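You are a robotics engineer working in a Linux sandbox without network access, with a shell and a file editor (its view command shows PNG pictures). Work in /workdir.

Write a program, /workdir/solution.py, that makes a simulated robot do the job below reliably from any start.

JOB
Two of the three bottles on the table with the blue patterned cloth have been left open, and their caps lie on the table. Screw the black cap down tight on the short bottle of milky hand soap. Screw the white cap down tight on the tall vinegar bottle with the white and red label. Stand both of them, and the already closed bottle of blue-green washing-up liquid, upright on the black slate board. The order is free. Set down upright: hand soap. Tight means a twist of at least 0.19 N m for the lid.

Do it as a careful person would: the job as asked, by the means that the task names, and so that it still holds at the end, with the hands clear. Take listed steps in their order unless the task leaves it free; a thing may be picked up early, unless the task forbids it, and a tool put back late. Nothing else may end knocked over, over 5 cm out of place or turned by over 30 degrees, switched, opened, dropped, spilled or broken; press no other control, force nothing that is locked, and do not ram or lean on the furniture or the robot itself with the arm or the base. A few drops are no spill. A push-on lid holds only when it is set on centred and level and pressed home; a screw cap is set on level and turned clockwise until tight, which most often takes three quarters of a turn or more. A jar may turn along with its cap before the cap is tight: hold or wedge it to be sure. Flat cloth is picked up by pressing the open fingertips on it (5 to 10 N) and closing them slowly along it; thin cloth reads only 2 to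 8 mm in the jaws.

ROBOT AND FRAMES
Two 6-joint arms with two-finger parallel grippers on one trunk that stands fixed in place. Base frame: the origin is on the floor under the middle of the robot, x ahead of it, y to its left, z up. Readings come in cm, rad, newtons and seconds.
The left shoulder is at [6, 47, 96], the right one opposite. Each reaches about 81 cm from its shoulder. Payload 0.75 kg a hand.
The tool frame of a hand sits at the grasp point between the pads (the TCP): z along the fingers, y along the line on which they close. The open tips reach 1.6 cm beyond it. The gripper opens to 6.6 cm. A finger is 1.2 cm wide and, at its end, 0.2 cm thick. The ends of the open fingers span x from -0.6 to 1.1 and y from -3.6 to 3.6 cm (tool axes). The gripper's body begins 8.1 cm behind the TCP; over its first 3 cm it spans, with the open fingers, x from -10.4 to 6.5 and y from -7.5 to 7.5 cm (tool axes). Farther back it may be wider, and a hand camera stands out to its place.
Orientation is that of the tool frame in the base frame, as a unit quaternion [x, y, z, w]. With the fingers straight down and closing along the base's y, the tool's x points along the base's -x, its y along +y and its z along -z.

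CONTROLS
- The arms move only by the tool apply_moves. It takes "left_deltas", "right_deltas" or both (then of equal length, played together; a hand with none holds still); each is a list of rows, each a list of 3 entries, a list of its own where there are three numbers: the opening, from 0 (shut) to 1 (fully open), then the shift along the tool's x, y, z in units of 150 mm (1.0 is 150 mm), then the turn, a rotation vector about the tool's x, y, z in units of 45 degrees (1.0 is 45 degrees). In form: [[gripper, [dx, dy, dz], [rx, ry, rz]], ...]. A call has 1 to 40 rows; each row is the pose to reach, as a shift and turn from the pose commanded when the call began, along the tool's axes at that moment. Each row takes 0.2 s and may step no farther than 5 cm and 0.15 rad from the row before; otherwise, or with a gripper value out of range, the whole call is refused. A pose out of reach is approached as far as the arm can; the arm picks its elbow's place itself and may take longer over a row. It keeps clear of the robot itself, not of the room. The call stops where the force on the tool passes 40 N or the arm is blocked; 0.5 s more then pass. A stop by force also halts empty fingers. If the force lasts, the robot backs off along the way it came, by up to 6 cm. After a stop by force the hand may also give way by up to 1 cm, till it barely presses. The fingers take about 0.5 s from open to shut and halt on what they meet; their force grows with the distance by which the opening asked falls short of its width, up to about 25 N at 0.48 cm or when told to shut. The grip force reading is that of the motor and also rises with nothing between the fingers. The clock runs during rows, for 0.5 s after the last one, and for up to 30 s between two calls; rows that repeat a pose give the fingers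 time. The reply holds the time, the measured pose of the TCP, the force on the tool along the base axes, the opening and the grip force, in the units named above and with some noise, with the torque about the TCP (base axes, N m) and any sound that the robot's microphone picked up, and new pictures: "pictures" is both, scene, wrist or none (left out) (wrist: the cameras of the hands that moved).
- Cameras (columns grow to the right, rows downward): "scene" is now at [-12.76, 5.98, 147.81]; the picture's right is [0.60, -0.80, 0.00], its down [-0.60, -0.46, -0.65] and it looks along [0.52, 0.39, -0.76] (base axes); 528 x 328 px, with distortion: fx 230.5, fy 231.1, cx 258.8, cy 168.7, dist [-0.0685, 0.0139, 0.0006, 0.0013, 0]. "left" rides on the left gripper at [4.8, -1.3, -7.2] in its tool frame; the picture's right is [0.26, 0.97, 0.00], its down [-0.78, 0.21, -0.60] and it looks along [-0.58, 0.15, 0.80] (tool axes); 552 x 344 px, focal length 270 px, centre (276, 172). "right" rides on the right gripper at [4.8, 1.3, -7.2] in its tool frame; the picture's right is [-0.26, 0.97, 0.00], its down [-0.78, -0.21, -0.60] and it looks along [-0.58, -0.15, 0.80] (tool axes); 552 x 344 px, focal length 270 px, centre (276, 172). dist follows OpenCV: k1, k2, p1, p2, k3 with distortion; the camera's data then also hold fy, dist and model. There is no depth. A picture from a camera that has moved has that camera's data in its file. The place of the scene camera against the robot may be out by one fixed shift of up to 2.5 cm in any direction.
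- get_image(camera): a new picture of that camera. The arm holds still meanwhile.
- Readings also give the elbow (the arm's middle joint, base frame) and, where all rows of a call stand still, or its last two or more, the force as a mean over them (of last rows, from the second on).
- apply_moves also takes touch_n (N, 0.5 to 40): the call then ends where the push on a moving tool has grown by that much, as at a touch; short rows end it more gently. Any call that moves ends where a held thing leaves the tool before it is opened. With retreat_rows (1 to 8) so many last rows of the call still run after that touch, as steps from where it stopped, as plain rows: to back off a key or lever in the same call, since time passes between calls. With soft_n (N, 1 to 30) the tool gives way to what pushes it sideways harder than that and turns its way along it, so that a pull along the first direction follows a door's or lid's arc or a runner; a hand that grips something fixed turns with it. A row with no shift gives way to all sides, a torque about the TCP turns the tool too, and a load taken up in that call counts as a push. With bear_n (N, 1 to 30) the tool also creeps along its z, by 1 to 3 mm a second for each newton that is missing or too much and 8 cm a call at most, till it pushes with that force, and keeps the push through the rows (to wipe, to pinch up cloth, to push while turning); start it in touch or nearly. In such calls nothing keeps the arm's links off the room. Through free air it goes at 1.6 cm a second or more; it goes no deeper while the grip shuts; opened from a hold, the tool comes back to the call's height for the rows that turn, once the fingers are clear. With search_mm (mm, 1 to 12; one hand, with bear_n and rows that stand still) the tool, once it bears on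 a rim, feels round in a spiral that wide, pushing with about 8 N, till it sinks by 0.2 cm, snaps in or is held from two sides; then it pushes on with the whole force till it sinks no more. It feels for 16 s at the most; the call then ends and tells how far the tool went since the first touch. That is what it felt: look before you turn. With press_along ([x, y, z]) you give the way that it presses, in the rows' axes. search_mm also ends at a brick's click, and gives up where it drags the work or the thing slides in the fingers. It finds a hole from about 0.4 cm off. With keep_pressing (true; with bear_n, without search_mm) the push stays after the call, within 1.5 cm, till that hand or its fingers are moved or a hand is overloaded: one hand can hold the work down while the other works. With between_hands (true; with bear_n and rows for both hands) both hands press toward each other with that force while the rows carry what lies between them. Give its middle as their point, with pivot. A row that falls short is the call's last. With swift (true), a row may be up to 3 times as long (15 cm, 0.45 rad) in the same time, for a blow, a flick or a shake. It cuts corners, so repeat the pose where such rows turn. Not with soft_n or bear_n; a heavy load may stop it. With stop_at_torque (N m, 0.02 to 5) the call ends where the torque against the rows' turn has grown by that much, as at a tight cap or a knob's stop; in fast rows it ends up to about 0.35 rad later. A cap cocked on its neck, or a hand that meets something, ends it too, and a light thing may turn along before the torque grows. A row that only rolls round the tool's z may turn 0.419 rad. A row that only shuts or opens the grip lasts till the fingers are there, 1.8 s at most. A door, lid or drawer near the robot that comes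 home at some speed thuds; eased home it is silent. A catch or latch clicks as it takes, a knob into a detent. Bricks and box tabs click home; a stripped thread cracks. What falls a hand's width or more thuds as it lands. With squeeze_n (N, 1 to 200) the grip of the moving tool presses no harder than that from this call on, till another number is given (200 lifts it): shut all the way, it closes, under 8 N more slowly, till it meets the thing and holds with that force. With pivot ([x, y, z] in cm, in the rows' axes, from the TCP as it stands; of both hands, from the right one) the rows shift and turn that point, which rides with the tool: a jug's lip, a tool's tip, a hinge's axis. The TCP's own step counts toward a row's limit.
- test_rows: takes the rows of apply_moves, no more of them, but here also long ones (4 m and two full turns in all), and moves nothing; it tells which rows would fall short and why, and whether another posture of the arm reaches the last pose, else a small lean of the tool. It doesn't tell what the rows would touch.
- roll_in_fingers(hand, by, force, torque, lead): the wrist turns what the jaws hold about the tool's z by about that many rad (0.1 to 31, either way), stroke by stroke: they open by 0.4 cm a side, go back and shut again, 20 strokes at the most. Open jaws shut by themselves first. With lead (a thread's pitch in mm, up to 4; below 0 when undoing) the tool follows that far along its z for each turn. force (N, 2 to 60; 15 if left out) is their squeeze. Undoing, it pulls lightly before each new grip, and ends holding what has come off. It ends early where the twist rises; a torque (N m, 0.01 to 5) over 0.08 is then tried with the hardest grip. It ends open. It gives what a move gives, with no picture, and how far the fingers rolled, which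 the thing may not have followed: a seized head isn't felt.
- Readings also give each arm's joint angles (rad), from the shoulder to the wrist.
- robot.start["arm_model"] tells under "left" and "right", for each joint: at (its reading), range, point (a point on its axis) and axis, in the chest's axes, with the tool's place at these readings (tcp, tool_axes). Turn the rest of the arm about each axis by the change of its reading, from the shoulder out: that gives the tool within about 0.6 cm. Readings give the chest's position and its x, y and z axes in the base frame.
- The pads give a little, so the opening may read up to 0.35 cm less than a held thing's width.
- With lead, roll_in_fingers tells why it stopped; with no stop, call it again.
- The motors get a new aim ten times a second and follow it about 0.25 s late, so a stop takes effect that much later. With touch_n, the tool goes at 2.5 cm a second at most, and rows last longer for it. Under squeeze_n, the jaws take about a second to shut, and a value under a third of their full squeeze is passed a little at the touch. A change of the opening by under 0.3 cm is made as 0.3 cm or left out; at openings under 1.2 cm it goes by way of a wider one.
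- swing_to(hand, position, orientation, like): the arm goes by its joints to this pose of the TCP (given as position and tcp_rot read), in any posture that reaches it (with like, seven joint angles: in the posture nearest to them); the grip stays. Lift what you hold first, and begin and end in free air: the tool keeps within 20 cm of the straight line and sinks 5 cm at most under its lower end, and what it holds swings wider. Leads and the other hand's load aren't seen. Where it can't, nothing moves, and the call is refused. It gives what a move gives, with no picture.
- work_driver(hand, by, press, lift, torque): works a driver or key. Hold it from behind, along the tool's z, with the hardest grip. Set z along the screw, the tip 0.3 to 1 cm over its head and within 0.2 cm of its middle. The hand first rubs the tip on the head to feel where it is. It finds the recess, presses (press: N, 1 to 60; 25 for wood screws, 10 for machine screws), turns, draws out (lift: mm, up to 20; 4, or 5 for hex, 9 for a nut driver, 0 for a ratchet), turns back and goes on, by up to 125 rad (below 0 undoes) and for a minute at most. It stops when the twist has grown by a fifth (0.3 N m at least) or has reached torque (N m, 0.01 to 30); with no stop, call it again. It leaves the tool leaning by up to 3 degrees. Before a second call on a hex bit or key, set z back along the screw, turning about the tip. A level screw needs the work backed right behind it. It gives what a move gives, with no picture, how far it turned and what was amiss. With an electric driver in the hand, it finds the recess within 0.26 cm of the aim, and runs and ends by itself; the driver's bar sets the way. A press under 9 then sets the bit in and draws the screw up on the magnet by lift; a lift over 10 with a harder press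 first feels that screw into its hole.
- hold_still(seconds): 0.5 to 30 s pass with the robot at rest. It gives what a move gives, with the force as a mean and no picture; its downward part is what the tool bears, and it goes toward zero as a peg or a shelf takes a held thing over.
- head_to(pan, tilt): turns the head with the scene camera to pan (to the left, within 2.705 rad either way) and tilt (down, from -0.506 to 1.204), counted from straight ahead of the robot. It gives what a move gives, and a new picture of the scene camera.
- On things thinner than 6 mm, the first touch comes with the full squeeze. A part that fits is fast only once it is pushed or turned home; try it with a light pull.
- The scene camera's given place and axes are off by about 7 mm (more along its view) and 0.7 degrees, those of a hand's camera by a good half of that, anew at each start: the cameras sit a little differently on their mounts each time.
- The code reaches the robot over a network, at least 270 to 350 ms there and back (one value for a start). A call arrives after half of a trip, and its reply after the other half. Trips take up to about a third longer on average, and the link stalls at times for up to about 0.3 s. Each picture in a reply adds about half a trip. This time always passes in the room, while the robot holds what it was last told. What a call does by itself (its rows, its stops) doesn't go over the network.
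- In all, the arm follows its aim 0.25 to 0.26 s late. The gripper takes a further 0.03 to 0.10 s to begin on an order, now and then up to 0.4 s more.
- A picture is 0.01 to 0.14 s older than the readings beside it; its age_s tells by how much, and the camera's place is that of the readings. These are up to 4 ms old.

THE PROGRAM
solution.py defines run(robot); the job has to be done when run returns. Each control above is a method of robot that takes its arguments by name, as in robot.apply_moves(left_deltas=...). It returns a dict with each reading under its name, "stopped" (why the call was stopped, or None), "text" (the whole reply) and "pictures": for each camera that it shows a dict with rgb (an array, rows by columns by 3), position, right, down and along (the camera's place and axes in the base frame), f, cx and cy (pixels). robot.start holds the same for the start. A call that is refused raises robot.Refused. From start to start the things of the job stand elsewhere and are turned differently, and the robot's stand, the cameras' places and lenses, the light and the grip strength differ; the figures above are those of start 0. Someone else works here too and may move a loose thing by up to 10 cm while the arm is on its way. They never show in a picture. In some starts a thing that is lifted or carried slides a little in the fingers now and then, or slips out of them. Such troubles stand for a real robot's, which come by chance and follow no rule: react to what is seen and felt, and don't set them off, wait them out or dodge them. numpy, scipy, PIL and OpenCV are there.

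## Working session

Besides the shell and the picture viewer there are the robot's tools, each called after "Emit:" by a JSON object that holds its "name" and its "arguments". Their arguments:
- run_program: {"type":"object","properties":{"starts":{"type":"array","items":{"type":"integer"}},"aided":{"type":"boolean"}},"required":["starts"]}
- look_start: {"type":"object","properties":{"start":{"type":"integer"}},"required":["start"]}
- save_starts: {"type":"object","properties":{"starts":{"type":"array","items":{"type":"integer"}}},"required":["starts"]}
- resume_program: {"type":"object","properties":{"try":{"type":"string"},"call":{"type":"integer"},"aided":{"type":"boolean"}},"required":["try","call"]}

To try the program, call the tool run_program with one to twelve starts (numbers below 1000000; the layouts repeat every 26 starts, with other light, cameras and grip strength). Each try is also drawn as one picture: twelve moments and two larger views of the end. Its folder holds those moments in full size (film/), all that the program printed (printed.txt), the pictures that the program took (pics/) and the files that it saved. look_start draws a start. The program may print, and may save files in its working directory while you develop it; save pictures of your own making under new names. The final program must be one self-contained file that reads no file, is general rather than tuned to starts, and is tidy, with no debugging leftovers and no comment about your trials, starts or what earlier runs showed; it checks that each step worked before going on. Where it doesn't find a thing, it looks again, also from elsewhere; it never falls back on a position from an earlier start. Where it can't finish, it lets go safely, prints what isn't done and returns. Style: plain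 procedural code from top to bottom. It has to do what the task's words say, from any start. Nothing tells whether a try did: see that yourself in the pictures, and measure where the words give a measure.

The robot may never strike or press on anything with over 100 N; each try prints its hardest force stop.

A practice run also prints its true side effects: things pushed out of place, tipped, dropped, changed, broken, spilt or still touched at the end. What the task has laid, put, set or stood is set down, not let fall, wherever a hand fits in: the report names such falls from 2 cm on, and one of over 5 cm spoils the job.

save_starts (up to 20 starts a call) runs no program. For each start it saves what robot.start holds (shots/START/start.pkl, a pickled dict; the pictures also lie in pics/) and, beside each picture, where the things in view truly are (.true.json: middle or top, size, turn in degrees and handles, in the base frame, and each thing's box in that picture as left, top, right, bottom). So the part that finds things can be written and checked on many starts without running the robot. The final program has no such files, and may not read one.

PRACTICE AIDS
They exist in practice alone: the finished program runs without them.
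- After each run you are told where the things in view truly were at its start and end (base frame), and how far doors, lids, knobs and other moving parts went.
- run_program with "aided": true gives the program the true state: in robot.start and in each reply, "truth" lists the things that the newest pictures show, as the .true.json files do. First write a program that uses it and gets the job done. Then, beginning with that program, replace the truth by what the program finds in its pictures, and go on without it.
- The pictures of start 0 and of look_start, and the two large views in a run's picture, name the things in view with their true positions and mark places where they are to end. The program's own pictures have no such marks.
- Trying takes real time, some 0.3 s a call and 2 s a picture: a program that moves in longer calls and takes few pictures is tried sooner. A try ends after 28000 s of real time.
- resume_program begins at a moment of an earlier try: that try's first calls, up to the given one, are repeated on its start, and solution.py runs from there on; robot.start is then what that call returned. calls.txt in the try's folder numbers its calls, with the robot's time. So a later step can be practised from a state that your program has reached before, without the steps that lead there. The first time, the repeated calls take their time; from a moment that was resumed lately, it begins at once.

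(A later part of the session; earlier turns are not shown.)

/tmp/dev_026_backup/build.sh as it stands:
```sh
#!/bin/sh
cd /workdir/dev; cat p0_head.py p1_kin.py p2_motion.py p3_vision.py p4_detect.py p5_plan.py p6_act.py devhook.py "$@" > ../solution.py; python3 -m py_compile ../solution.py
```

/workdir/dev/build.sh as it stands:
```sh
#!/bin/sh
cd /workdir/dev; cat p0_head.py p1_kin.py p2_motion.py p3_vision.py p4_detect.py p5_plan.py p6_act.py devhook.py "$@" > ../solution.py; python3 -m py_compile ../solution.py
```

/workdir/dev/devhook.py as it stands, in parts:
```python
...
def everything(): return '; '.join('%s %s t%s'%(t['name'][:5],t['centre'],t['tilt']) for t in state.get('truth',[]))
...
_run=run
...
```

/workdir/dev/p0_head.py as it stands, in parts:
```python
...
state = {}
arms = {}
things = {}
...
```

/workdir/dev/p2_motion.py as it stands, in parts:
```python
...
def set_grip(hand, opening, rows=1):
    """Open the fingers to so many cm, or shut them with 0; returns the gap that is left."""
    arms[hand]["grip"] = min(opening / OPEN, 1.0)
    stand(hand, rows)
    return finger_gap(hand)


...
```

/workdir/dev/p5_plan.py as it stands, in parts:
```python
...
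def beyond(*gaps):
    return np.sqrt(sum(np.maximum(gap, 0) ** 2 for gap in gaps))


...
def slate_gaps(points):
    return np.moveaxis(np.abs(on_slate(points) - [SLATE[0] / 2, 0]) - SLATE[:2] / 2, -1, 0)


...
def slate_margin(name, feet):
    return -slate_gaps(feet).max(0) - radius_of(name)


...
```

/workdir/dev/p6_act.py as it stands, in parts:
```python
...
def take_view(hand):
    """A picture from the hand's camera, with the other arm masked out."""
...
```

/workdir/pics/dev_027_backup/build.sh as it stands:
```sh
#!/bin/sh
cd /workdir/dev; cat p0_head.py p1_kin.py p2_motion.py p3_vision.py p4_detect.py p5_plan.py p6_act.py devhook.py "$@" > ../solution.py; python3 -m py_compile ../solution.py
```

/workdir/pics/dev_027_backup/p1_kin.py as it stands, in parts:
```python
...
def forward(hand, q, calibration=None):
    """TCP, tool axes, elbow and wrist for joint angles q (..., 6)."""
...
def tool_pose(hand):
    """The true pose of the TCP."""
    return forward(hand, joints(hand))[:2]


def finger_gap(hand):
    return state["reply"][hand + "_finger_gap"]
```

```bash
cd /workdir/dev
cat > x_slip.py <<'E'


import json
def layout_of(robot):
    key=lambda T:np.array([t['centre'][:2] for t in T if t['name'].startswith('slate')][0]+[t['centre'][:2] for t in T if t['name'].startswith('wash')][0])
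    me=key(robot.start['truth']); d={}
    for k in range(12):
        d[k]=np.abs(key(json.load(open(f'/workdir/shots/{k+26}/pics/000_scene.true.json'))['things'])-me).max()
    return min(d,key=d.get)
def main(robot):
    global send,locate_things,pick_cap
    kind=layout_of(robot); done=[]
    far=lambda name,d:(lambda p:np.linalg.norm((p-things[name])[:2])>d)
    DROP={0:('black cap',None,lambda p:p[2]>state['table']+3.6),
          1:('white cap',None,lambda p:p[2]>state['table']+5.3),
          2:('washing-up liquid',None,far('washing-up liquid',8)),
          3:('hand soap',True,lambda p:slate_margin('hand soap',p)>0.3),
          4:('vinegar',False,far('vinegar',2)),
          5:('vinegar',True,lambda p:beyond(*slate_gaps(p))<6.5),
          6:('vinegar',True,lambda p:slate_margin('vinegar',p)>0.3),
          7:('black cap',None,lambda p:p[2]>state['table']+16),
          8:('white cap',None,lambda p:np.linalg.norm((p-things['vinegar'])[:2])<2.5)}
    print('KIND',kind)
    _send=send
    def send(hand,path,**o):
        load=arms[hand]['load']
        if kind in DROP and not done and load==DROP[kind][0] and DROP[kind][1] in(None,load in state['capped']):
            hit=[i for i,q in enumerate(path) if DROP[kind][2](forward(hand,q+arms[hand]['calibration'][:6])[0])]
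            if hit:
                done.append(1); _send(hand,path[:hit[0]+1],**o); arms[hand]['load']=None
                print('INJECT drop',load,tool_pose(hand)[0]); set_grip(hand,finger_gap(hand)+1.0,1); g=set_grip(hand,0,2); take_view(hand)
                print('   gap',g,everything())
                if g>0.6: arms[hand]['load']=load
                raise RuntimeError(f'the {load} has slipped')
        return _send(hand,path,**o)
    _loc=locate_things
    def locate_things():
        _loc()
        if kind in(9,10) and not done:
            done.append(1); n={9:'vinegar',10:'black cap'}[kind]; things[n]=things[n]+{9:[0,-7,0],10:[2,7,0]}[kind]; print('INJECT shift',n)
    _pick=pick_cap
    def pick_cap(hand,cap):
        _pick(hand,cap)
        if kind==11 and not done:
            done.append(1); things['hand soap']=things['hand soap']+[2,2,0]; print('INJECT shift soap')
    _run(robot)
E
ls ../shots | tr '\n' ' '; ./build.sh x_slip.py
```

```text
0 1 10 11 12 13 14 15 16 17 18 19 2 20 21 22 23 24 25 26 27 28 29 3 30 31 32 33 34 35 36 37 38 39 4 5 6 7 8 9 
```

Emit:
{"name": "run_program", "arguments": {"starts": [52,53,54,55,56,57,58,59,60,61,62,63], "aided": true}}

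```text
start 52: the program ran to its end; ended at 777 s after 283 calls; force stops 0; side effects: none; picture: runs/035_start52/film.png
truly, at the start (base frame, cm): washing-up liquid bottle middle [30.8, 18.3, 84.8], turned 74.0 degrees; slate board middle [67.9, 17.2, 75.8], turned -170.0 degrees; hand soap bottle middle [42.0, 34.0, 82.8], turned 0.0 degrees; vinegar cleaner bottle middle [45.6, 12.7, 88.3], turned -153.0 degrees; lid middle [30.8, 18.3, 94.2], turned 74.0 degrees; lid middle [32.0, 37.0, 75.7], turned 0.0 degrees
truly, at the end (base frame, cm): washing-up liquid bottle middle [74.5, 19.2, 86.6], turned 135.0 degrees; slate board middle [67.9, 17.2, 75.8], turned -170.0 degrees; hand soap bottle middle [64.8, 18.7, 84.6], turned 29.0 degrees; vinegar cleaner bottle middle [56.7, 15.2, 90.1], turned -164.0 degrees; lid middle [56.7, 15.2, 103.0], turned -97.0 degrees
0 yaw -153.0
[212 589s] gripped vinegar 4.97 [-0.04 -0.4  14.  ]  true [35.2, 14.4, 88.3] tilt 0 yaw -153.0
== checkpoint 212 held
[214 592s] held cap [ 0.2   0.02 -0.09 -0.05] 
[214 592s] top vinegar [-0.18  0.45  0.01  0.  ] 0.55  true [35.2, 14.4, 88.3] tilt 0 yaw -153.0
[218 598s]   descended [-0.1   0.03 -0.15] 
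[219 602s] set vinegar [ 0.28 -0.18  0.85] lid [35.2, 14.5, 101.7] t6 y-176.0  true [35.3, 14.4, 88.3] tilt 0 yaw -153.0
[222 606s] top vinegar [ 0.34 -0.29  0.51 -0.  ] 0.57  true [35.3, 14.5, 88.3] tilt 0 yaw -153.0
[222 606s] cap on neck vinegar lid [35.2, 14.5, 101.6] t0 y-176.0  true [35.3, 14.5, 88.3] tilt 0 yaw -153.0
[226 612s]   descended [0.1  0.04 0.16] 
[227 614s] regripped vinegar 2.81  true [35.3, 14.5, 88.3] tilt 0 yaw -154.0
   [228] stopped: stopped in row 35 (left hand): the torque grew by the amount asked; the commanded pose is now the measured one
[232 628s] tighten [0.3  0.36 0.34 0.51] 2.81 
[232 628s] turned vinegar 5.00 0.43 [ 0.18  0.08 27.32] lid [35.2, 14.2, 101.3] t1 y-96.0  true [35.3, 14.1, 88.3] tilt 1 yaw -163.0
The white cap is tight: the twist reads 0.43 N m after 0.80 turns.
== checkpoint 236 step
[238 646s] move vinegar left 0.30 [35.3  14.21 -1.4 ] [56.3  15.71 -1.4 ] 8.46  true [35.4, 14.0, 88.3] tilt 0 yaw -163.0
[240 655s] confirm vinegar [ 0.03 -0.27  0.  ] 0.79 2 [ 0.03 -0.27  0.  ] 0.79  true [35.4, 14.0, 88.3] tilt 0 yaw -163.0
[242 658s] confirm vinegar [ 0.14 -0.26  0.  ] 0.91 2 [ 0.14 -0.25  0.  ] 0.92  true [35.4, 14.0, 88.3] tilt 0 yaw -163.0
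[244 662s] gripped vinegar 2.24 [ 0.07  0.06 22.76]  true [35.4, 14.0, 88.3] tilt 0 yaw -163.0
[246 667s] carry vinegar 2.17 [-0.24  0.12  0.1 ]  true [45.8, 14.1, 92.3] tilt 1 yaw -166.0
[247 670s] carry vinegar 2.09 [ 0.09 -0.12 -0.16]  true [56.5, 15.4, 92.0] tilt 2 yaw -165.0
[249 672s]   descended [0.03 0.01 0.17] 
[250 675s] down vinegar [ 0.05 -0.01  0.25] 2.08  true [56.6, 15.6, 90.1] tilt 2 yaw -164.0
[253 681s] confirm vinegar [ 0.25 -0.45 -0.  ] 0.90 2 [ 0.25 -0.46  0.  ] 0.90  true [56.7, 15.2, 90.1] tilt 0 yaw -164.0
== checkpoint 253 step
[283 777s] slate [68. 18.] 10.50 0.45 
[283 777s]    before [0.45] 
[283 777s] found hand soap [64.66 18.84 76.87] 0.40 1.95  true [64.8, 18.7, 84.6] tilt 0 yaw 29.0
[283 777s] found vinegar [56.66 15.44 76.87] 0.50 2.40  true [56.7, 15.2, 90.1] tilt 0 yaw -164.0
[283 777s] found washing-up liquid [74.36 19.41 76.87] 0.34 2.30  true [74.5, 19.2, 86.6] tilt 0 yaw 135.0
Done.
real 2279 [(215, 1928), (68, 226)]

start 53: the program ran to its end; ended at 787 s after 268 calls; force stops 0; side effects: none; picture: runs/035_start53/film.png
truly, at the start (base frame, cm): washing-up liquid bottle middle [38.5, -7.1, 84.8], turned -48.0 degrees; slate board middle [64.0, -10.0, 75.8], turned 0.0 degrees; hand soap bottle middle [42.0, 4.0, 82.8], turned 0.0 degrees; vinegar cleaner bottle middle [31.3, -17.6, 88.3], turned 119.0 degrees; lid middle [38.5, -7.1, 94.2], turned -48.0 degrees; lid middle [32.0, 7.0, 75.7], turned 0.0 degrees; lid middle [32.0, -27.0, 75.7], turned 0.0 degrees
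truly, at the end (base frame, cm): washing-up liquid bottle middle [70.3, -11.3, 86.6], turned -18.0 degrees; slate board middle [64.0, -10.0, 75.8], turned 0.0 degrees; hand soap bottle middle [61.5, -9.2, 84.6], turned -29.0 degrees; vinegar cleaner bottle middle [51.9, -9.5, 90.1], turned 115.0 degrees; lid middle [51.9, -9.5, 103.0], turned 39.0 degrees
0
[194 588s] gripped vinegar 4.84 [-0.12  0.41 14.1 ]  true [31.3, -17.6, 88.3] tilt 0 yaw 120.0
== checkpoint 194 held
[196 590s] held cap [ 0.03 -0.02  0.1  -0.  ] 
[196 590s] top vinegar [-0.1  -0.12 -0.02 -0.  ] 0.57  true [31.3, -17.6, 88.3] tilt 0 yaw 120.0
[200 597s]   descended [-0.07 -0.08 -0.05] 
[201 600s] set vinegar [0.33 0.03 0.74] lid [31.3, -17.7, 101.7] t9 y-38.0  true [31.3, -17.6, 88.3] tilt 0 yaw 120.0
[204 604s] top vinegar [ 0.26 -0.02  0.31 -0.  ] 0.53  true [31.3, -17.7, 88.3] tilt 0 yaw 120.0
[204 604s] cap on neck vinegar lid [31.3, -17.7, 101.6] t0 y-46.0  true [31.3, -17.7, 88.3] tilt 0 yaw 120.0
[208 610s]   descended [-0.03 -0.03  0.02] 
[209 612s] regripped vinegar 2.79  true [31.3, -17.7, 88.3] tilt 0 yaw 120.0
   [210] stopped: stopped in row 34 (right hand): the torque grew by the amount asked; the commanded pose is now the measured one
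[213 624s] tighten [0.28 0.43 0.52] 2.79 
[213 624s] turned vinegar 4.83 0.47 [-0.25  0.31 27.13] lid [31.2, -17.5, 101.3] t0 y38.0  true [31.2, -17.5, 88.3] tilt 0 yaw 114.0
The white cap is tight: the twist reads 0.47 N m after 0.77 turns.
== checkpoint 217 step
[219 640s] move vinegar right 0.30 [ 31.28 -18.22  -0.17] [ 52.28 -10.72  -0.17] 10.68  true [31.2, -17.4, 88.3] tilt 0 yaw 114.0
[221 651s] confirm vinegar [ 0.95 -0.22 -0.  ] 0.54 2 [ 1.68 -0.1   0.  ] 0.65  true [31.2, -17.4, 88.3] tilt 0 yaw 114.0
[223 654s] confirm vinegar [ 1.15 -0.06 -0.  ] 0.48 2 [ 1.25 -0.06 -0.  ] 0.67  true [31.2, -17.4, 88.3] tilt 0 yaw 114.0
[225 659s] gripped vinegar 2.05 [ 0.07  0.06 22.7 ]  true [31.2, -17.5, 88.3] tilt 0 yaw 114.0
[228 665s] carry vinegar 2.08 [-0.09  0.05  0.01]  true [41.4, -17.3, 92.3] tilt 1 yaw 114.0
[229 668s] carry vinegar 2.05 [ 0.01  0.29 -0.26]  true [51.9, -9.5, 92.2] tilt 1 yaw 114.0
[231 671s]   descended [ 0.01 -0.05  0.18] 
[232 673s] down vinegar [-0.01  0.24 -0.09] 2.05  true [52.0, -9.6, 90.1] tilt 0 yaw 115.0
[235 679s] confirm vinegar [-0.3   0.28  0.  ] 0.54 2 [-0.3  0.3  0. ] 0.55  true [51.9, -9.5, 90.1] tilt 0 yaw 115.0
== checkpoint 235 step
[268 787s] slate [ 64.  -10.5] 0.00 0.58 
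[268 787s]    before [0.57] 
[268 787s] found hand soap [61.32 -9.98 76.82] 0.47 2.78  true [61.5, -9.2, 84.6] tilt 0 yaw -29.0
[268 787s] found vinegar [ 51.96 -10.24  76.82] 0.52 1.46  true [51.9, -9.5, 90.1] tilt 0 yaw 115.0
[268 787s] found washing-up liquid [ 70.23 -12.29  76.82] 0.31 0.91  true [70.3, -11.3, 86.6] tilt 0 yaw -18.0
Done.
real 1661 [(201, 1389), (67, 170)]

start 54: the program ran to its end; ended at 787 s after 284 calls; force stops 0; side effects: none; picture: runs/035_start54/film.png
truly, at the start (base frame, cm): washing-up liquid bottle middle [42.8, 6.1, 84.8], turned -108.0 degrees; slate board middle [64.0, 10.0, 75.8], turned 0.0 degrees; hand soap bottle middle [42.0, 24.0, 82.8], turned 0.0 degrees; vinegar cleaner bottle middle [42.0, -4.0, 88.3], turned 0.0 degrees; lid middle [42.8, 6.1, 94.2], turned -108.0 degrees; lid middle [32.0, 27.0, 75.7], turned 0.0 degrees
truly, at the end (base frame, cm): washing-up liquid bottle middle [69.7, 12.1, 86.6], turned -86.0 degrees; slate board middle [64.0, 10.0, 75.8], turned 0.0 degrees; hand soap bottle middle [61.6, 10.9, 84.6], turned -1.0 degrees; vinegar cleaner bottle middle [52.6, 9.6, 90.1], turned 30.0 degrees
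 [-0.28  0.2  14.23]  true [36.1, -15.9, 88.3] tilt 1 yaw 0.0
== checkpoint 209 held
[211 589s] held cap [-0.17 -0.05  0.16  0.01] 
[211 589s] top vinegar [-0.15 -0.03  0.03 -0.  ] 0.50  true [36.1, -15.9, 88.3] tilt 1 yaw 0.0
[215 595s]   descended [-0.02 -0.    0.08] 
[216 598s] set vinegar [0.43 0.06 0.77] lid [36.3, -16.0, 101.7] t8 y127.0  true [36.2, -15.9, 88.3] tilt 1 yaw 1.0
[219 602s] top vinegar [ 0.32 -0.07  0.25 -0.  ] 0.45  true [36.2, -16.0, 88.3] tilt 1 yaw 0.0
[219 602s] cap on neck vinegar lid [36.2, -16.2, 101.6] t1 y123.0  true [36.2, -16.0, 88.3] tilt 1 yaw 0.0
[223 608s]   descended [-0.01 -0.01 -0.01] 
[224 609s] regripped vinegar 2.81  true [36.2, -16.0, 88.3] tilt 1 yaw 0.0
   [225] stopped: stopped in row 35 (right hand): the torque grew by the amount asked; the commanded pose is now the measured one
[227 620s] tighten [0.33 0.53] 2.80 
[227 620s] turned vinegar 4.79 0.43 [-0.19 -0.04 27.13] lid [36.3, -16.4, 101.3] t2 y-148.0  true [36.2, -16.0, 88.3] tilt 1 yaw 0.0
The white cap is tight: the twist reads 0.43 N m after 0.76 turns.
== checkpoint 231 step
[233 638s] move vinegar left 0.30 [ 36.35 -16.37  -0.7 ] [52.85  9.13 -0.17] 16.99  true [36.2, -15.7, 88.3] tilt 0 yaw 0.0
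[235 649s] confirm vinegar [-0.05 -0.09  0.  ] 0.65 2 [0.2 0.7 0. ] 0.62  true [36.2, -15.7, 88.3] tilt 0 yaw 0.0
[237 651s] confirm vinegar [ 0.33 -0.13  0.  ] 0.60 2 [-0.26  0.53  0.  ] 0.63  true [36.2, -15.7, 88.3] tilt 0 yaw 0.0
[239 655s] gripped vinegar 2.03 [ 0.03  0.05 22.73]  true [36.1, -15.8, 88.3] tilt 0 yaw 0.0
[243 662s] carry vinegar 2.03 [-0.01 -0.03  0.52]  true [39.1, -5.6, 91.1] tilt 1 yaw 10.0
[244 665s] carry vinegar 2.03 [ 0.17 -0.   -0.13]  true [49.6, 5.0, 92.3] tilt 0 yaw 23.0
[245 667s] carry vinegar 2.03 [-0.08  0.01  0.06]  true [52.3, 9.5, 92.5] tilt 0 yaw 31.0
[247 670s]   descended [0.04 0.06 0.46] 
[248 673s] down vinegar [ 0.02  0.11 -0.07] 2.03  true [52.5, 9.6, 90.1] tilt 1 yaw 30.0
[251 678s] confirm vinegar [-0.09 -0.04  0.  ] 0.54 2 [-0.77  4.95  0.  ] 0.57  true [52.6, 9.6, 90.1] tilt 0 yaw 30.0
== checkpoint 251 step
[284 786s] slate [64. 10.] 0.00 0.52 
[284 786s]    before [0.51] 
[284 786s] found hand soap [61.54 10.68 76.89] 0.51 3.12  true [61.6, 10.9, 84.6] tilt 0 yaw -1.0
[284 786s] found vinegar [52.69  9.48 76.89] 0.54 2.19  true [52.6, 9.6, 90.1] tilt 0 yaw 30.0
[284 786s] found washing-up liquid [69.79 11.71 76.89] 0.31 1.49  true [69.7, 12.1, 86.6] tilt 0 yaw -86.0
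Done.
real 1840 [(214, 1520), (70, 187)]

start 55: the program ran to its end; ended at 742 s after 270 calls; force stops 0; side effects: none; picture: runs/035_start55/film.png
truly, at the start (base frame, cm): washing-up liquid bottle middle [30.1, 12.0, 84.8], turned 43.0 degrees; slate board middle [62.7, 8.7, 75.8], turned 7.0 degrees; hand soap bottle middle [37.0, 24.0, 82.8], turned 0.0 degrees; vinegar cleaner bottle middle [29.9, 0.1, 88.3], turned 114.0 degrees; lid middle [30.1, 12.0, 94.2], turned 43.0 degrees; lid middle [27.0, 27.0, 75.7], turned 0.0 degrees
truly, at the end (base frame, cm): washing-up liquid bottle middle [69.3, 10.0, 86.6], turned 52.0 degrees; slate board middle [62.7, 8.7, 75.8], turned 7.0 degrees; hand soap bottle middle [49.9, 9.2, 84.6], turned 3.0 degrees; vinegar cleaner bottle middle [59.1, 7.7, 90.1], turned 125.0 degrees
14.9, 88.3] tilt 0 yaw 115.0
== checkpoint 194 held
[196 548s] held cap [ 0.01 -0.06  0.09 -0.01] 
[196 548s] top vinegar [ 0.03 -0.29  0.07  0.  ] 0.53  true [35.6, -14.9, 88.3] tilt 1 yaw 115.0
[200 554s]   descended [0.1  0.02 0.13] 
[201 557s] set vinegar [0.36 0.02 0.78] lid [35.8, -15.0, 101.6] t9 y78.0  true [35.8, -14.9, 88.3] tilt 0 yaw 115.0
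[204 561s] top vinegar [ 0.27 -0.05  0.38 -0.  ] 0.51  true [35.7, -15.0, 88.3] tilt 0 yaw 114.0
[204 561s] cap on neck vinegar lid [35.7, -15.1, 101.6] t0 y77.0  true [35.7, -15.0, 88.3] tilt 0 yaw 114.0
[208 567s]   descended [ 0.03 -0.01  0.08] 
[209 568s] regripped vinegar 2.79  true [35.7, -15.0, 88.3] tilt 1 yaw 114.0
   [210] stopped: stopped in row 34 (right hand): the torque grew by the amount asked; the commanded pose is now the measured one
[214 583s] tighten [0.28 0.37 0.35 0.51] 2.81 
[214 583s] turned vinegar 4.92 0.43 [-0.4   0.22 27.23] lid [35.6, -15.2, 101.3] t1 y158.0  true [35.7, -15.1, 88.3] tilt 1 yaw 105.0
The white cap is tight: the twist reads 0.43 N m after 0.78 turns.
== checkpoint 218 step
[220 599s] move vinegar left 0.30 [ 36.44 -14.52  -1.57] [58.94  9.48 -1.22] 17.22  true [35.8, -15.0, 88.3] tilt 0 yaw 105.0
[222 608s] confirm vinegar [ 0.05 -0.1   0.  ] 0.61 2 [ 0.03 -0.1   0.  ] 0.60  true [35.8, -15.0, 88.3] tilt 0 yaw 105.0
[224 611s] confirm vinegar [-0.09 -0.    0.  ] 0.74 2 [-0.07 -0.02  0.  ] 0.75  true [35.8, -15.0, 88.3] tilt 0 yaw 105.0
[226 615s] gripped vinegar 2.10 [ 0.01 -0.1  22.75]  true [35.9, -15.0, 88.3] tilt 0 yaw 105.0
[229 621s] carry vinegar 2.09 [0.1  0.02 0.53]  true [42.1, -4.9, 92.4] tilt 3 yaw 108.0
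[230 624s] carry vinegar 2.09 [-0.23  0.19  0.96]  true [52.5, 1.2, 93.3] tilt 2 yaw 125.0
[231 626s] carry vinegar 2.09 [ 0.19 -0.16 -1.32]  true [58.7, 8.4, 91.0] tilt 1 yaw 125.0
[233 629s]   descended [-0.09  0.    0.98] 
[234 632s] down vinegar [-0.22 -0.19  0.02] 2.09  true [58.7, 8.2, 90.2] tilt 3 yaw 125.0
[237 637s] confirm vinegar [ 0.88 -0.81  0.  ] 0.66 2 [ 0.88 -0.8   0.  ] 0.68  true [59.1, 7.7, 90.1] tilt 0 yaw 125.0
== checkpoint 237 step
[270 742s] slate [63. 10.] 7.50 0.59 
[270 742s]    before [0.59] 
[270 742s] found hand soap [49.99  9.94 76.85] 0.69 0.40  true [49.9, 9.2, 84.6] tilt 0 yaw 3.0
[270 742s] found vinegar [59.3   8.65 76.85] 0.63 3.14  true [59.1, 7.7, 90.1] tilt 0 yaw 125.0
[270 742s] found washing-up liquid [69.42 10.88 76.85] 0.38 2.67  true [69.3, 10.0, 86.6] tilt 0 yaw 52.0
Done.
real 1839 [(202, 1535), (68, 188)]

start 56: the program ran to its end; ended at 905 s after 324 calls; force stops 0; side effects: none; picture: runs/035_start56/film.png
truly, at the start (base frame, cm): washing-up liquid bottle middle [27.8, -3.7, 84.8], turned -110.0 degrees; slate board middle [58.5, 4.8, 75.8], turned -178.0 degrees; hand soap bottle middle [37.0, 19.0, 82.8], turned 0.0 degrees; vinegar cleaner bottle middle [37.0, -9.0, 88.3], turned 0.0 degrees; lid middle [27.8, -3.7, 94.2], turned -110.0 degrees; lid middle [27.0, 22.0, 75.7], turned 0.0 degrees; lid middle [27.0, -12.0, 75.7], turned 0.0 degrees
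truly, at the end (base frame, cm): washing-up liquid bottle middle [67.3, 5.2, 86.6], turned -71.0 degrees; slate board middle [58.5, 4.8, 75.8], turned -178.0 degrees; hand soap bottle middle [56.9, 4.5, 84.6], turned -1.0 degrees; vinegar cleaner bottle middle [47.5, 4.6, 90.1], turned -9.0 degrees
-11.8, 88.3] tilt 2 yaw 1.0
[248 713s] set vinegar [ 1.23  0.17 -0.23] lid [38.0, -11.5, 102.7] t11 y71.0  true [37.1, -11.9, 88.3] tilt 1 yaw 0.0
[251 718s] held cap [-0.08 -0.02  0.11  0.06] 
[251 718s] top vinegar [ 0.03 -0.1  -0.05 -0.  ] 0.61  true [37.0, -12.0, 88.3] tilt 1 yaw 0.0
[255 724s]   descended [-0.    0.03  0.07] 
[256 727s] set vinegar [-0.31  0.05  0.85] lid [36.9, -12.3, 101.6] t7 y70.0  true [36.9, -12.1, 88.3] tilt 1 yaw 0.0
[259 731s] top vinegar [ 0.01 -0.07  0.14  0.  ] 0.51  true [37.0, -12.0, 88.3] tilt 1 yaw 0.0
[259 731s] cap on neck vinegar lid [37.0, -12.2, 101.6] t1 y71.0  true [37.0, -12.0, 88.3] tilt 1 yaw 0.0
[263 737s]   descended [-0.05 -0.    0.05] 
[264 738s] regripped vinegar 2.85  true [37.0, -12.0, 88.3] tilt 1 yaw 0.0
   [265] stopped: stopped in row 36 (right hand): the torque grew by the amount asked; the commanded pose is now the measured one
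[270 755s] tighten [0.32 0.3  0.48 0.48 0.42] 2.83 
[270 755s] turned vinegar 5.26 0.45 [-0.33  0.03 27.2 ] lid [36.8, -12.0, 101.3] t1 y137.0  true [36.8, -11.7, 88.3] tilt 1 yaw -9.0
The white cap is tight: the twist reads 0.45 N m after 0.84 turns.
== checkpoint 274 step
[276 771s] move vinegar left 0.30 [ 36.32 -12.14  -1.57] [46.82  4.36 -1.57] 6.68  true [36.9, -11.4, 88.3] tilt 0 yaw -9.0
[278 780s] confirm vinegar [-0.2   0.52  0.  ] 0.43 1 [-0.2   0.53  0.  ] 0.45  true [36.9, -11.4, 88.3] tilt 0 yaw -9.0
[280 783s] confirm vinegar [-0.55  0.13  0.  ] 0.38 2 [-0.52  0.17  0.  ] 0.38  true [36.9, -11.4, 88.3] tilt 0 yaw -9.0
[282 787s] gripped vinegar 2.00 [ 0.04  0.02 22.72]  true [37.0, -11.4, 88.3] tilt 0 yaw -9.0
[285 793s] carry vinegar 2.00 [-0.03  0.09  0.74]  true [43.0, -1.3, 93.1] tilt 3 yaw -9.0
[286 795s] carry vinegar 2.00 [ 0.06 -0.01  0.26]  true [47.6, 4.8, 92.6] tilt 2 yaw -9.0
[288 798s]   descended [-0.02  0.    0.08] 
[289 800s] down vinegar [-0.03 -0.03 -0.04] 2.00  true [47.4, 4.8, 90.1] tilt 1 yaw -9.0
[292 807s] confirm vinegar [-0.23  0.2  -0.  ] 0.89 2 [-0.23  0.19  0.  ] 0.89  true [47.5, 4.6, 90.1] tilt 0 yaw -9.0
== checkpoint 292 step
[324 904s] slate [58.   5.5] 0.00 0.63 
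[324 904s]    before [0.62] 
[324 904s] found hand soap [56.02  4.45 76.87] 0.49 2.75  true [56.9, 4.5, 84.6] tilt 0 yaw -1.0
[324 904s] found vinegar [46.72  4.59 76.87] 0.68 2.72  true [47.5, 4.6, 90.1] tilt 0 yaw -9.0
[324 904s] found washing-up liquid [66.66  4.94 76.87] 0.36 2.64  true [67.3, 5.2, 86.6] tilt 0 yaw -71.0
Done.
real 2371 [(241, 1990), (83, 246)]

start 57: the program ran to its end; ended at 804 s after 278 calls; force stops 0; side effects: none; picture: runs/035_start57/film.png
truly, at the start (base frame, cm): washing-up liquid bottle middle [30.9, -5.0, 84.8], turned 122.0 degrees; slate board middle [62.3, -5.2, 75.8], turned -179.0 degrees; hand soap bottle middle [42.0, 14.0, 82.8], turned 0.0 degrees; vinegar cleaner bottle middle [40.3, -6.9, 88.3], turned -78.0 degrees; lid middle [30.9, -5.0, 94.2], turned 122.0 degrees; lid middle [32.0, 17.0, 75.7], turned 0.0 degrees; lid middle [32.0, -17.0, 75.7], turned 0.0 degrees
truly, at the end (base frame, cm): washing-up liquid bottle middle [67.2, -4.9, 86.6], turned 102.0 degrees; slate board middle [62.3, -5.2, 75.8], turned -179.0 degrees; hand soap bottle middle [58.5, -2.6, 84.6], turned 9.0 degrees; vinegar cleaner bottle middle [50.5, -6.0, 90.1], turned -85.0 degrees
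ar 2.13 [-0.11  0.15 22.85]  true [25.6, -9.0, 88.3] tilt 0 yaw -84.0
[184 499s] carry vinegar 2.11 [-0.22  0.12  0.01]  true [35.5, -9.3, 90.1] tilt 3 yaw -82.0
INJECT drop vinegar [ 39.02  -8.85 101.75]
   gap 2.35 washi [67.2, -4.9, 86.6] t0; slate [62.3, -5.2, 75.8] t0; hand  [58.5, -2.6, 84.6] t0; vineg [38.3, -9.4, 88.3] t0; lid [38.3, -9.4, 101.3] t0; lid [58.5, -2.6, 92.0] t0; lid [67.2, -4.9, 96.0] t0
Trouble: the vinegar has slipped.
[188 504s] trouble washi [67.2, -4.9, 86.6] t0; slate [62.3, -5.2, 75.8] t0; hand  [58.5, -2.6, 84.6] t0; vineg [38.3, -9.4, 88.3] t0; lid [38.3, -9.4, 101.3] t0; lid [58.5, -2.6, 92.0] t0; lid [67.2, -4.9, 96.0] t0 
[228 642s] slate [62.  -4.5] 0.00 0.58 
[228 642s]    before [0.56] 
[228 642s] found hand soap [58.06 -2.35 76.89] 0.54 1.15  true [58.5, -2.6, 84.6] tilt 0 yaw 9.0
[228 642s] elsewhere vinegar [38.02 -8.98 75.09] 0.65 [26.96 -7.81 75.09] 0.03  true [38.4, -9.2, 88.3] tilt 0 yaw -85.0
[228 642s] found vinegar [38.02 -8.98 75.09] 0.65 -9.48  true [38.4, -9.2, 88.3] tilt 0 yaw -85.0
[228 642s] found washing-up liquid [66.77 -4.56 76.89] 0.29 2.64  true [67.2, -4.9, 86.6] tilt 0 yaw 102.0
== checkpoint 228 located
[228 642s] move vinegar right 0.30 [38.02 -8.98 -0.17] [50.02 -5.98 -0.17] 5.90  true [38.4, -9.2, 88.3] tilt 0 yaw -85.0
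[230 664s] confirm vinegar [0.07 0.02 0.  ] 0.66 2 [0.07 0.02 0.  ] 0.66  true [38.4, -9.2, 88.3] tilt 0 yaw -85.0
[232 667s] confirm vinegar [-0.    0.06  0.  ] 0.72 2 [0.   0.07 0.  ] 0.72  true [38.4, -9.2, 88.3] tilt 0 yaw -85.0
[234 672s] gripped vinegar 2.13 [-0.06 -0.07 22.59]  true [38.4, -9.3, 88.3] tilt 0 yaw -85.0
[237 678s] carry vinegar 2.13 [-0.18 -0.08  0.5 ]  true [48.8, -6.5, 93.0] tilt 2 yaw -85.0
[238 679s] carry vinegar 2.13 [ 0.14  0.04 -0.08]  true [50.6, -6.2, 92.4] tilt 1 yaw -85.0
[240 682s]   descended [0.01 0.02 0.01] 
[241 684s] down vinegar [ 0.01 -0.1  -0.22] 2.13  true [50.5, -6.2, 90.1] tilt 1 yaw -85.0
[244 690s] confirm vinegar [0.49 0.09 0.  ] 0.39 2 [-2.32  3.48  0.  ] 0.41  true [50.5, -6.0, 90.1] tilt 0 yaw -85.0
== checkpoint 244 step
[278 804s] slate [62.  -4.5] 0.00 0.57 
[278 804s]    before [0.56] 
[278 804s] found hand soap [58.06 -2.18 76.89] 0.49 0.98  true [58.5, -2.6, 84.6] tilt 0 yaw 9.0
[278 804s] found vinegar [49.98 -6.   76.89] 0.52 2.48  true [50.5, -6.0, 90.1] tilt 0 yaw -85.0
[278 804s] found washing-up liquid [66.85 -4.77 76.89] 0.36 2.43  true [67.2, -4.9, 86.6] tilt 0 yaw 102.0
Done.
real 2378 [(210, 2012), (68, 244)]

start 58: the program ran to its end; ended at 701 s after 252 calls; force stops 0; side effects: none; picture: runs/035_start58/film.png
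truly, at the start (base frame, cm): washing-up liquid bottle middle [33.1, -16.2, 84.8], turned -87.0 degrees; slate board middle [63.4, -12.4, 75.8], turned 1.0 degrees; hand soap bottle middle [42.0, 4.0, 82.8], turned 0.0 degrees; vinegar cleaner bottle middle [42.0, -24.0, 88.3], turned 0.0 degrees; lid middle [33.1, -16.2, 94.2], turned -87.0 degrees; lid middle [32.0, 7.0, 75.7], turned 0.0 degrees; lid middle [32.0, -27.0, 75.7], turned 0.0 degrees
truly, at the end (base frame, cm): washing-up liquid bottle middle [70.8, -13.2, 86.6], turned -98.0 degrees; slate board middle [63.4, -12.4, 75.8], turned 1.0 degrees; hand soap bottle middle [61.6, -11.3, 84.6], turned -44.0 degrees; vinegar cleaner bottle middle [49.3, -12.8, 90.1], turned -7.0 degrees; lid middle [49.2, -12.8, 103.0], turned -87.0 degrees
]   descended [-0.1  -0.02  0.19] 
[181 506s] set vinegar [0.49 0.09 0.76] lid [35.2, -14.7, 101.7] t8 y-178.0  true [34.9, -14.7, 88.3] tilt 1 yaw 0.0
[184 510s] top vinegar [ 0.21 -0.06  0.27  0.  ] 0.47  true [34.8, -14.7, 88.3] tilt 1 yaw 0.0
[184 510s] cap on neck vinegar lid [34.9, -14.8, 101.6] t1 y-171.0  true [34.8, -14.7, 88.3] tilt 1 yaw 0.0
[188 516s]   descended [ 0.01 -0.03  0.02] 
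[189 517s] regripped vinegar 2.81  true [34.8, -14.8, 88.3] tilt 1 yaw -1.0
   [190] stopped: stopped in row 34 (right hand): the torque grew by the amount asked; the commanded pose is now the measured one
[194 530s] tighten [0.34 0.41 0.43 0.58] 2.81 
[194 530s] turned vinegar 4.89 0.51 [-0.5   0.12 27.25] lid [34.7, -15.0, 101.3] t2 y-87.0  true [34.6, -14.6, 88.4] tilt 2 yaw -7.0
The white cap is tight: the twist reads 0.51 N m after 0.78 turns.
== checkpoint 198 step
[200 546s] move vinegar right 0.30 [ 34.99 -14.25  -0.17] [ 52.99 -11.25  -0.17] 7.24  true [34.5, -14.1, 88.3] tilt 0 yaw -6.0
[202 557s] confirm vinegar [-0.37  0.51  0.  ] 0.64 2 [-0.35  0.5   0.  ] 0.63  true [34.5, -14.1, 88.3] tilt 0 yaw -6.0
[204 560s] confirm vinegar [-0.46  0.59  0.  ] 0.62 2 [-0.47  0.6   0.  ] 0.63  true [34.5, -14.1, 88.3] tilt 0 yaw -6.0
[206 564s] gripped vinegar 1.99 [ 0.07  0.1  22.86]  true [34.5, -14.4, 88.3] tilt 1 yaw -6.0
[209 570s] carry vinegar 1.99 [-0.16  0.17  0.02]  true [44.7, -14.2, 92.3] tilt 2 yaw -6.0
INJECT drop vinegar [ 49.84 -12.84 101.75]
   gap 2.34 washi [70.8, -13.2, 86.6] t0; slate [63.4, -12.4, 75.8] t0; hand  [61.6, -11.3, 84.6] t0; vineg [49.2, -13.0, 90.1] t1; lid [49.2, -13.2, 103.1] t1; lid [61.6, -11.3, 92.0] t0; lid [70.8, -13.2, 96.0] t0
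Trouble: the vinegar has slipped.
[213 576s] trouble washi [70.8, -13.2, 86.6] t0; slate [63.4, -12.4, 75.8] t0; hand  [61.6, -11.3, 84.6] t0; vineg [49.2, -13.0, 90.1] t1; lid [49.2, -13.2, 103.1] t1; lid [61.6, -11.3, 92.0] t0; lid [70.8, -13.2, 96.0] t0 
[252 701s] slate [ 63. -11.] 1.50 0.42 
[252 701s]    before [0.41] 
[252 701s] found hand soap [ 61.42 -10.41  76.84] 0.48 2.71  true [61.6, -11.3, 84.6] tilt 0 yaw -44.0
[252 701s] elsewhere vinegar [ 49.21 -12.18  76.84] 0.55 [ 36.16 -13.43  75.04] 0.03  true [49.3, -12.8, 90.1] tilt 0 yaw -7.0
[252 701s] found vinegar [ 49.21 -12.18  76.84] 0.55 -0.29  true [49.3, -12.8, 90.1] tilt 0 yaw -7.0
[252 701s] found washing-up liquid [ 70.65 -12.16  76.84] 0.35 1.54  true [70.8, -13.2, 86.6] tilt 0 yaw -98.0
Done.
real 1823 [(197, 1576), (55, 168)]

start 59: the program ran to its end; ended at 2082 s after 763 calls; force stops 0; side effects: none; picture: runs/035_start59/film.png
truly, at the start (base frame, cm): washing-up liquid bottle middle [28.1, 2.5, 84.8], turned -65.0 degrees; slate board middle [60.7, -2.9, 75.8], turned 171.0 degrees; hand soap bottle middle [42.0, 14.0, 82.8], turned 0.0 degrees; vinegar cleaner bottle middle [32.2, -7.1, 88.3], turned 53.0 degrees; lid middle [28.1, 2.5, 94.2], turned -65.0 degrees; lid middle [32.0, 17.0, 75.7], turned 0.0 degrees; lid middle [32.0, -17.0, 75.7], turned 0.0 degrees
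truly, at the end (base frame, cm): washing-up liquid bottle middle [65.5, -3.2, 86.6], turned -54.0 degrees; slate board middle [60.7, -2.9, 75.8], turned 171.0 degrees; hand soap bottle middle [39.5, 11.3, 82.8], turned -26.0 degrees; vinegar cleaner bottle middle [58.1, -4.6, 90.1], turned 44.0 degrees
7, 11.5, 82.8] tilt 0 yaw -17.0
[718 1972s] held cap [-0.03  0.03  0.1  -0.03] 
[718 1972s] top hand soap [-0.03  0.03 -0.19 -0.  ] 0.75  true [39.6, 11.5, 82.8] tilt 0 yaw -17.0
[722 1978s]   descended [ 0.04 -0.09  0.11] 
[723 1982s] set hand soap [ 0.18 -0.11 -0.08] lid [39.6, 11.6, 91.6] t176 y10.0  true [39.7, 11.5, 82.8] tilt 0 yaw -17.0
[724 1984s] set hand soap [ 0.54 -0.24 -0.14] lid [39.9, 11.3, 91.6] t176 y10.0  true [39.8, 11.4, 82.8] tilt 1 yaw -18.0
[725 1987s] set hand soap [ 0.95 -0.29 -0.17] lid [40.1, 10.9, 91.6] t176 y10.0  true [39.8, 11.4, 82.8] tilt 1 yaw -18.0
[726 1990s] set hand soap [ 0.91 -0.18 -0.14] lid [40.0, 10.9, 91.6] t176 y10.0  true [39.7, 11.4, 82.8] tilt 0 yaw -17.0
[729 1995s] held cap [-0.03  0.03  0.11 -0.02] 
[729 1995s] top hand soap [ 0.06 -0.01 -0.14  0.  ] 0.73  true [39.7, 11.5, 82.8] tilt 0 yaw -17.0
[733 2001s]   descended [ 0.14 -0.09  0.12] 
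[734 2004s] set hand soap [ 0.3  -0.12 -0.1 ] lid [39.7, 11.5, 91.6] t176 y10.0  true [39.7, 11.4, 82.8] tilt 1 yaw -18.0
[735 2007s] set hand soap [ 0.59 -0.18 -0.15] lid [39.9, 11.2, 91.6] t176 y10.0  true [39.8, 11.4, 82.8] tilt 1 yaw -18.0
[736 2010s] set hand soap [ 0.99 -0.27 -0.16] lid [40.1, 10.9, 91.6] t176 y10.0  true [39.8, 11.4, 82.8] tilt 1 yaw -18.0
[737 2013s] set hand soap [ 0.93 -0.11 -0.15] lid [40.0, 10.9, 91.6] t176 y10.0  true [39.7, 11.4, 82.8] tilt 0 yaw -18.0
[740 2017s] held cap [-0.04  0.03  0.11 -0.03] 
[740 2017s] top hand soap [ 0.05 -0.01 -0.06  0.  ] 0.73  true [39.7, 11.5, 82.8] tilt 0 yaw -17.0
[744 2024s]   descended [ 0.03  0.08 -0.1 ] 
[745 2027s] set hand soap [ 0.1  -0.19 -0.07] lid [39.8, 11.6, 91.5] t177 y10.0  true [39.7, 11.4, 82.8] tilt 0 yaw -18.0
[746 2030s] set hand soap [ 0.49 -0.31 -0.12] lid [40.0, 11.3, 91.6] t176 y10.0  true [39.8, 11.4, 82.8] tilt 1 yaw -18.0
[747 2033s] set hand soap [ 0.83 -0.34 -0.14] lid [40.2, 11.0, 91.6] t176 y10.0  true [39.9, 11.4, 82.8] tilt 1 yaw -18.0
[748 2036s] set hand soap [ 0.82 -0.23 -0.13] lid [40.1, 11.0, 91.6] t177 y10.0  true [39.8, 11.4, 82.8] tilt 1 yaw -18.0
Trouble: the black cap does not go on.
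[749 2038s] trouble washi [65.5, -3.2, 86.6] t0; slate [60.7, -2.9, 75.8] t0; hand  [39.7, 11.4, 82.8] t0; vineg [58.1, -4.6, 90.1] t0; lid [39.8, 11.2, 93.6] t178; lid [58.1, -4.6, 103.0] t0; lid [65.5, -3.2, 96.0] t0 
[758 2066s]   descended [-0.03 -0.02  0.03] 
Not done: the hand soap is not capped tight; the hand soap does not stand on the slate.
real 5330 [(619, 4695), (144, 459)]

start 60: the program ran to its end; ended at 1498 s after 554 calls; force stops 0; side effects: pink cleaner/cap was dropped, not set down; picture: runs/035_start60/film.png
truly, at the start (base frame, cm): washing-up liquid bottle middle [39.2, 15.2, 84.8], turned -70.0 degrees; slate board middle [63.8, 12.6, 75.8], turned -174.0 degrees; hand soap bottle middle [37.0, 29.0, 82.8], turned 0.0 degrees; vinegar cleaner bottle middle [28.9, 3.4, 88.3], turned -179.0 degrees; lid middle [39.2, 15.2, 94.2], turned -70.0 degrees; lid middle [27.0, 32.0, 75.7], turned 0.0 degrees
truly, at the end (base frame, cm): washing-up liquid bottle middle [71.0, 13.9, 86.6], turned -60.0 degrees; slate board middle [63.8, 12.6, 75.8], turned -174.0 degrees; hand soap bottle middle [61.4, 12.2, 84.6], turned 15.0 degrees; vinegar cleaner bottle middle [23.7, 8.6, 88.3], turned 177.0 degrees
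 102.5] t179 y173.0  true [23.7, 8.5, 88.3] tilt 0 yaw 178.0
[520 1413s] set vinegar [ 0.37 -0.21 -0.11] lid [23.8, 8.4, 102.5] t180 y173.0  true [23.7, 8.5, 88.3] tilt 0 yaw 178.0
[521 1416s] set vinegar [ 0.69 -0.21 -0.11] lid [23.8, 8.0, 102.5] t180 y173.0  true [23.7, 8.4, 88.3] tilt 0 yaw 178.0
[522 1419s] set vinegar [ 0.73 -0.16 -0.1 ] lid [23.8, 8.0, 102.5] t180 y173.0  true [23.6, 8.5, 88.3] tilt 0 yaw 178.0
[525 1423s] held cap [ 0.14 -0.02 -0.54  0.03] 
[525 1423s] top vinegar [ 0.09 -0.03  0.03 -0.  ] 0.59  true [23.6, 8.5, 88.3] tilt 0 yaw 178.0
[529 1429s]   descended [-0.01  0.   -0.08] 
[530 1433s] set vinegar [ 0.24 -0.08 -0.08] lid [23.7, 8.4, 102.5] t179 y173.0  true [23.7, 8.5, 88.3] tilt 0 yaw 178.0
[531 1436s] set vinegar [ 0.49 -0.12 -0.07] lid [23.8, 8.1, 102.5] t180 y173.0  true [23.7, 8.5, 88.3] tilt 0 yaw 178.0
[532 1438s] set vinegar [ 0.9  -0.14 -0.08] lid [23.9, 7.7, 102.5] t180 y173.0  true [23.7, 8.4, 88.3] tilt 0 yaw 178.0
[533 1441s] set vinegar [ 0.91 -0.07 -0.06] lid [23.8, 7.7, 102.5] t180 y173.0  true [23.6, 8.5, 88.3] tilt 0 yaw 178.0
[536 1446s] held cap [ 0.08 -0.03 -0.54  0.08] 
[536 1446s] top vinegar [-0.04 -0.03  0.04 -0.  ] 0.61  true [23.6, 8.5, 88.3] tilt 0 yaw 178.0
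[540 1452s]   descended [-0.01  0.01  0.11] 
[541 1456s] set vinegar [-0.13  0.27 -0.38] lid [23.4, 8.5, 102.8] t164 y173.0  true [23.5, 8.6, 88.3] tilt 1 yaw 178.0
[542 1458s] set vinegar [-0.44  0.28 -0.44] lid [23.3, 8.8, 102.9] t164 y173.0  true [23.5, 8.6, 88.3] tilt 1 yaw 178.0
[543 1461s] set vinegar [-0.93  0.25 -0.38] lid [23.3, 9.3, 102.8] t164 y173.0  true [23.5, 8.6, 88.3] tilt 1 yaw 178.0
[544 1464s] set vinegar [-0.92  0.1  -0.32] lid [23.5, 9.3, 102.8] t164 y173.0  true [23.6, 8.6, 88.3] tilt 0 yaw 178.0
Trouble: the white cap does not go on.
[545 1466s] trouble washi [71.0, 13.9, 86.6] t0; slate [63.8, 12.6, 75.8] t0; hand  [61.4, 12.2, 84.6] t0; vineg [23.6, 8.6, 88.3] t0; lid [23.4, 9.3, 103.9] t161; lid [61.4, 12.2, 92.0] t0 
   [546] stopped: stopped in row 14 (left hand): the held thing left the tool; the commanded pose is now the measured one
   [546] heard: thud
Trouble: the white cap has slipped out of the left hand.
[546 1470s] trouble washi [71.0, 13.9, 86.6] t0; slate [63.8, 12.6, 75.8] t0; hand  [61.4, 12.2, 84.6] t0; vineg [23.6, 8.6, 88.3] t0; lid [23.4, 20.0, 75.7] t180; lid [61.4, 12.2, 92.0] t0 
Not done: the vinegar is not capped tight; the vinegar does not stand on the slate.
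real 4649 [(438, 4010), (116, 469)]

start 61: the program ran to its end; ended at 1270 s after 385 calls; force stops 4, the hardest at 40 N; side effects: hand soap tipped; pink cleaner tipped; spilled 74 ml or g; something was spilt; picture: runs/035_start61/film.png
truly, at the start (base frame, cm): washing-up liquid bottle middle [36.2, 6.2, 84.8], turned 157.0 degrees; slate board middle [59.0, 5.0, 75.8], turned 0.0 degrees; hand soap bottle middle [37.0, 19.0, 82.8], turned 0.0 degrees; vinegar cleaner bottle middle [32.8, -2.9, 88.3], turned -99.0 degrees; lid middle [36.2, 6.2, 94.2], turned 157.0 degrees; lid middle [27.0, 22.0, 75.7], turned 0.0 degrees; lid middle [27.0, -12.0, 75.7], turned 0.0 degrees
truly, at the end (base frame, cm): washing-up liquid bottle middle [66.5, 5.7, 86.6], turned 167.0 degrees; slate board middle [59.1, 5.0, 75.8], turned 0.0 degrees; hand soap bottle middle [57.2, 22.4, 78.1], turned -176.0 degrees; vinegar cleaner bottle middle [37.9, 21.3, 77.4], turned 124.0 degrees
.81] 0.21 [66.04  6.13 76.81] 0.41  true [66.5, 5.7, 86.6] tilt 0 yaw 167.0
[326 1043s] found washing-up liquid [66.04  6.13 76.81] 0.41 2.57  true [66.5, 5.7, 86.6] tilt 0 yaw 167.0
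[326 1043s] found white cap [ 26.7  -11.76  75.01] 0.83 -17.30 
== checkpoint 326 located
[326 1043s] move hand soap left 0.30 [57.02 18.04 -0.17] [55.52  6.04 -0.17] 4.37  true [57.2, 22.4, 78.1] tilt 90 yaw -176.0
[328 1064s] confirm hand soap [ 0.89 -0.53  0.  ] 0.13 2 [-7.4  4.1  0. ] 0.25  true [57.2, 22.4, 78.1] tilt 90 yaw -176.0
[330 1067s] confirm hand soap [ 0.89 -0.19  0.  ] 0.16 2 [-8.92  3.03  0.  ] 0.31  true [57.2, 22.4, 78.1] tilt 90 yaw -176.0
[332 1072s] gripped hand soap 0.00 [ 0.1   0.05 15.25]  true [57.2, 22.4, 78.1] tilt 90 yaw -176.0
Trouble: the left hand has no proper hold of the hand soap.
[332 1072s] trouble washi [66.5, 5.7, 86.6] t0; slate [59.1, 5.0, 75.8] t0; hand  [57.2, 22.4, 78.1] t90; vineg [37.9, 21.3, 77.4] t90; lid [66.5, 5.7, 96.0] t0; lid [56.7, 29.8, 78.1] t90; lid [27.0, -12.0, 75.7] t0 
[372 1214s] slate [58.5  6. ] 0.00 0.74 
[372 1214s]    before [0.73] 
[372 1214s] found hand soap [56.86 17.98 75.01] 0.20 -8.68  true [57.2, 22.4, 78.1] tilt 90 yaw -176.0
[372 1214s] found vinegar [65.31  6.37 76.81] 0.19 3.63  true [37.9, 21.3, 77.4] tilt 90 yaw 124.0
[372 1214s] elsewhere washing-up liquid [37.21 21.12 75.01] 0.20 [66.03  6.06 76.81] 0.47  true [66.5, 5.7, 86.6] tilt 0 yaw 167.0
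[372 1214s] found washing-up liquid [66.03  6.06 76.81] 0.47 2.64  true [66.5, 5.7, 86.6] tilt 0 yaw 167.0
[372 1214s] found white cap [ 26.74 -11.73  75.01] 0.76 -17.26 
== checkpoint 372 located
[372 1214s] move hand soap left 0.30 [56.86 17.98 -0.17] [55.36  5.98 -0.17] 4.37  true [57.2, 22.4, 78.1] tilt 90 yaw -176.0
[374 1237s] confirm hand soap [-0.53  0.06 -0.  ] 0.17 2 [-7.28  4.22 -0.  ] 0.24  true [57.2, 22.4, 78.1] tilt 90 yaw -176.0
[376 1240s] confirm hand soap [ 0.92  0.31 -0.  ] 0.15 2 [-8.8  3.4 -0. ] 0.31  true [57.2, 22.4, 78.1] tilt 90 yaw -176.0
[378 1245s] gripped hand soap 0.00 [ 0.03 -0.08 15.29]  true [57.2, 22.4, 78.1] tilt 90 yaw -176.0
Trouble: the left hand has no proper hold of the hand soap.
[378 1245s] trouble washi [66.5, 5.7, 86.6] t0; slate [59.1, 5.0, 75.8] t0; hand  [57.2, 22.4, 78.1] t90; vineg [37.9, 21.3, 77.4] t90; lid [66.5, 5.7, 96.0] t0; lid [56.7, 29.8, 78.1] t90; lid [27.0, -12.0, 75.7] t0 
Not done: the vinegar is not capped tight; the hand soap does not stand on the slate.
real 6869 [(277, 6035), (108, 657)]

start 62: the program ran to its end; ended at 875 s after 277 calls; force stops 0; side effects: hand soap bottle was let fall 3 cm into its place; picture: runs/035_start62/film.png
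truly, at the start (base frame, cm): washing-up liquid bottle middle [32.0, 11.3, 84.8], turned -26.0 degrees; slate board middle [64.7, 9.2, 75.8], turned 179.0 degrees; hand soap bottle middle [42.0, 24.0, 82.8], turned 0.0 degrees; vinegar cleaner bottle middle [36.2, 2.7, 88.3], turned 67.0 degrees; lid middle [32.0, 11.3, 94.2], turned -26.0 degrees; lid middle [32.0, 27.0, 75.7], turned 0.0 degrees
truly, at the end (base frame, cm): washing-up liquid bottle middle [69.8, 11.8, 86.6], turned 4.0 degrees; slate board middle [64.7, 9.2, 75.8], turned 179.0 degrees; hand soap bottle middle [41.6, 17.0, 82.8], turned 0.0 degrees; vinegar cleaner bottle middle [22.9, -8.2, 88.3], turned 68.0 degrees; lid middle [32.0, 27.0, 75.7], turned 0.0 degrees
true [41.6, 17.0, 82.8] tilt 0 yaw 0.0
[118 370s] found hand soap [70.32 12.08 76.85] 0.14 0.60  true [41.6, 17.0, 82.8] tilt 0 yaw 0.0
Trouble: the hand soap is not to be seen.
[118 370s] trouble washi [69.8, 11.8, 86.6] t0; slate [64.7, 9.2, 75.8] t0; hand  [41.6, 17.0, 82.8] t0; vineg [22.9, -8.2, 88.3] t0; lid [32.0, 27.0, 75.7] t0 
[155 484s] slate [65.   9.5] -1.50 0.68 
[155 484s]    before [0.68] 
[155 484s] elsewhere hand soap [70.69 12.15 76.85] 0.07 [41.71 23.92 75.05] 0.01  true [41.6, 17.0, 82.8] tilt 0 yaw 0.0
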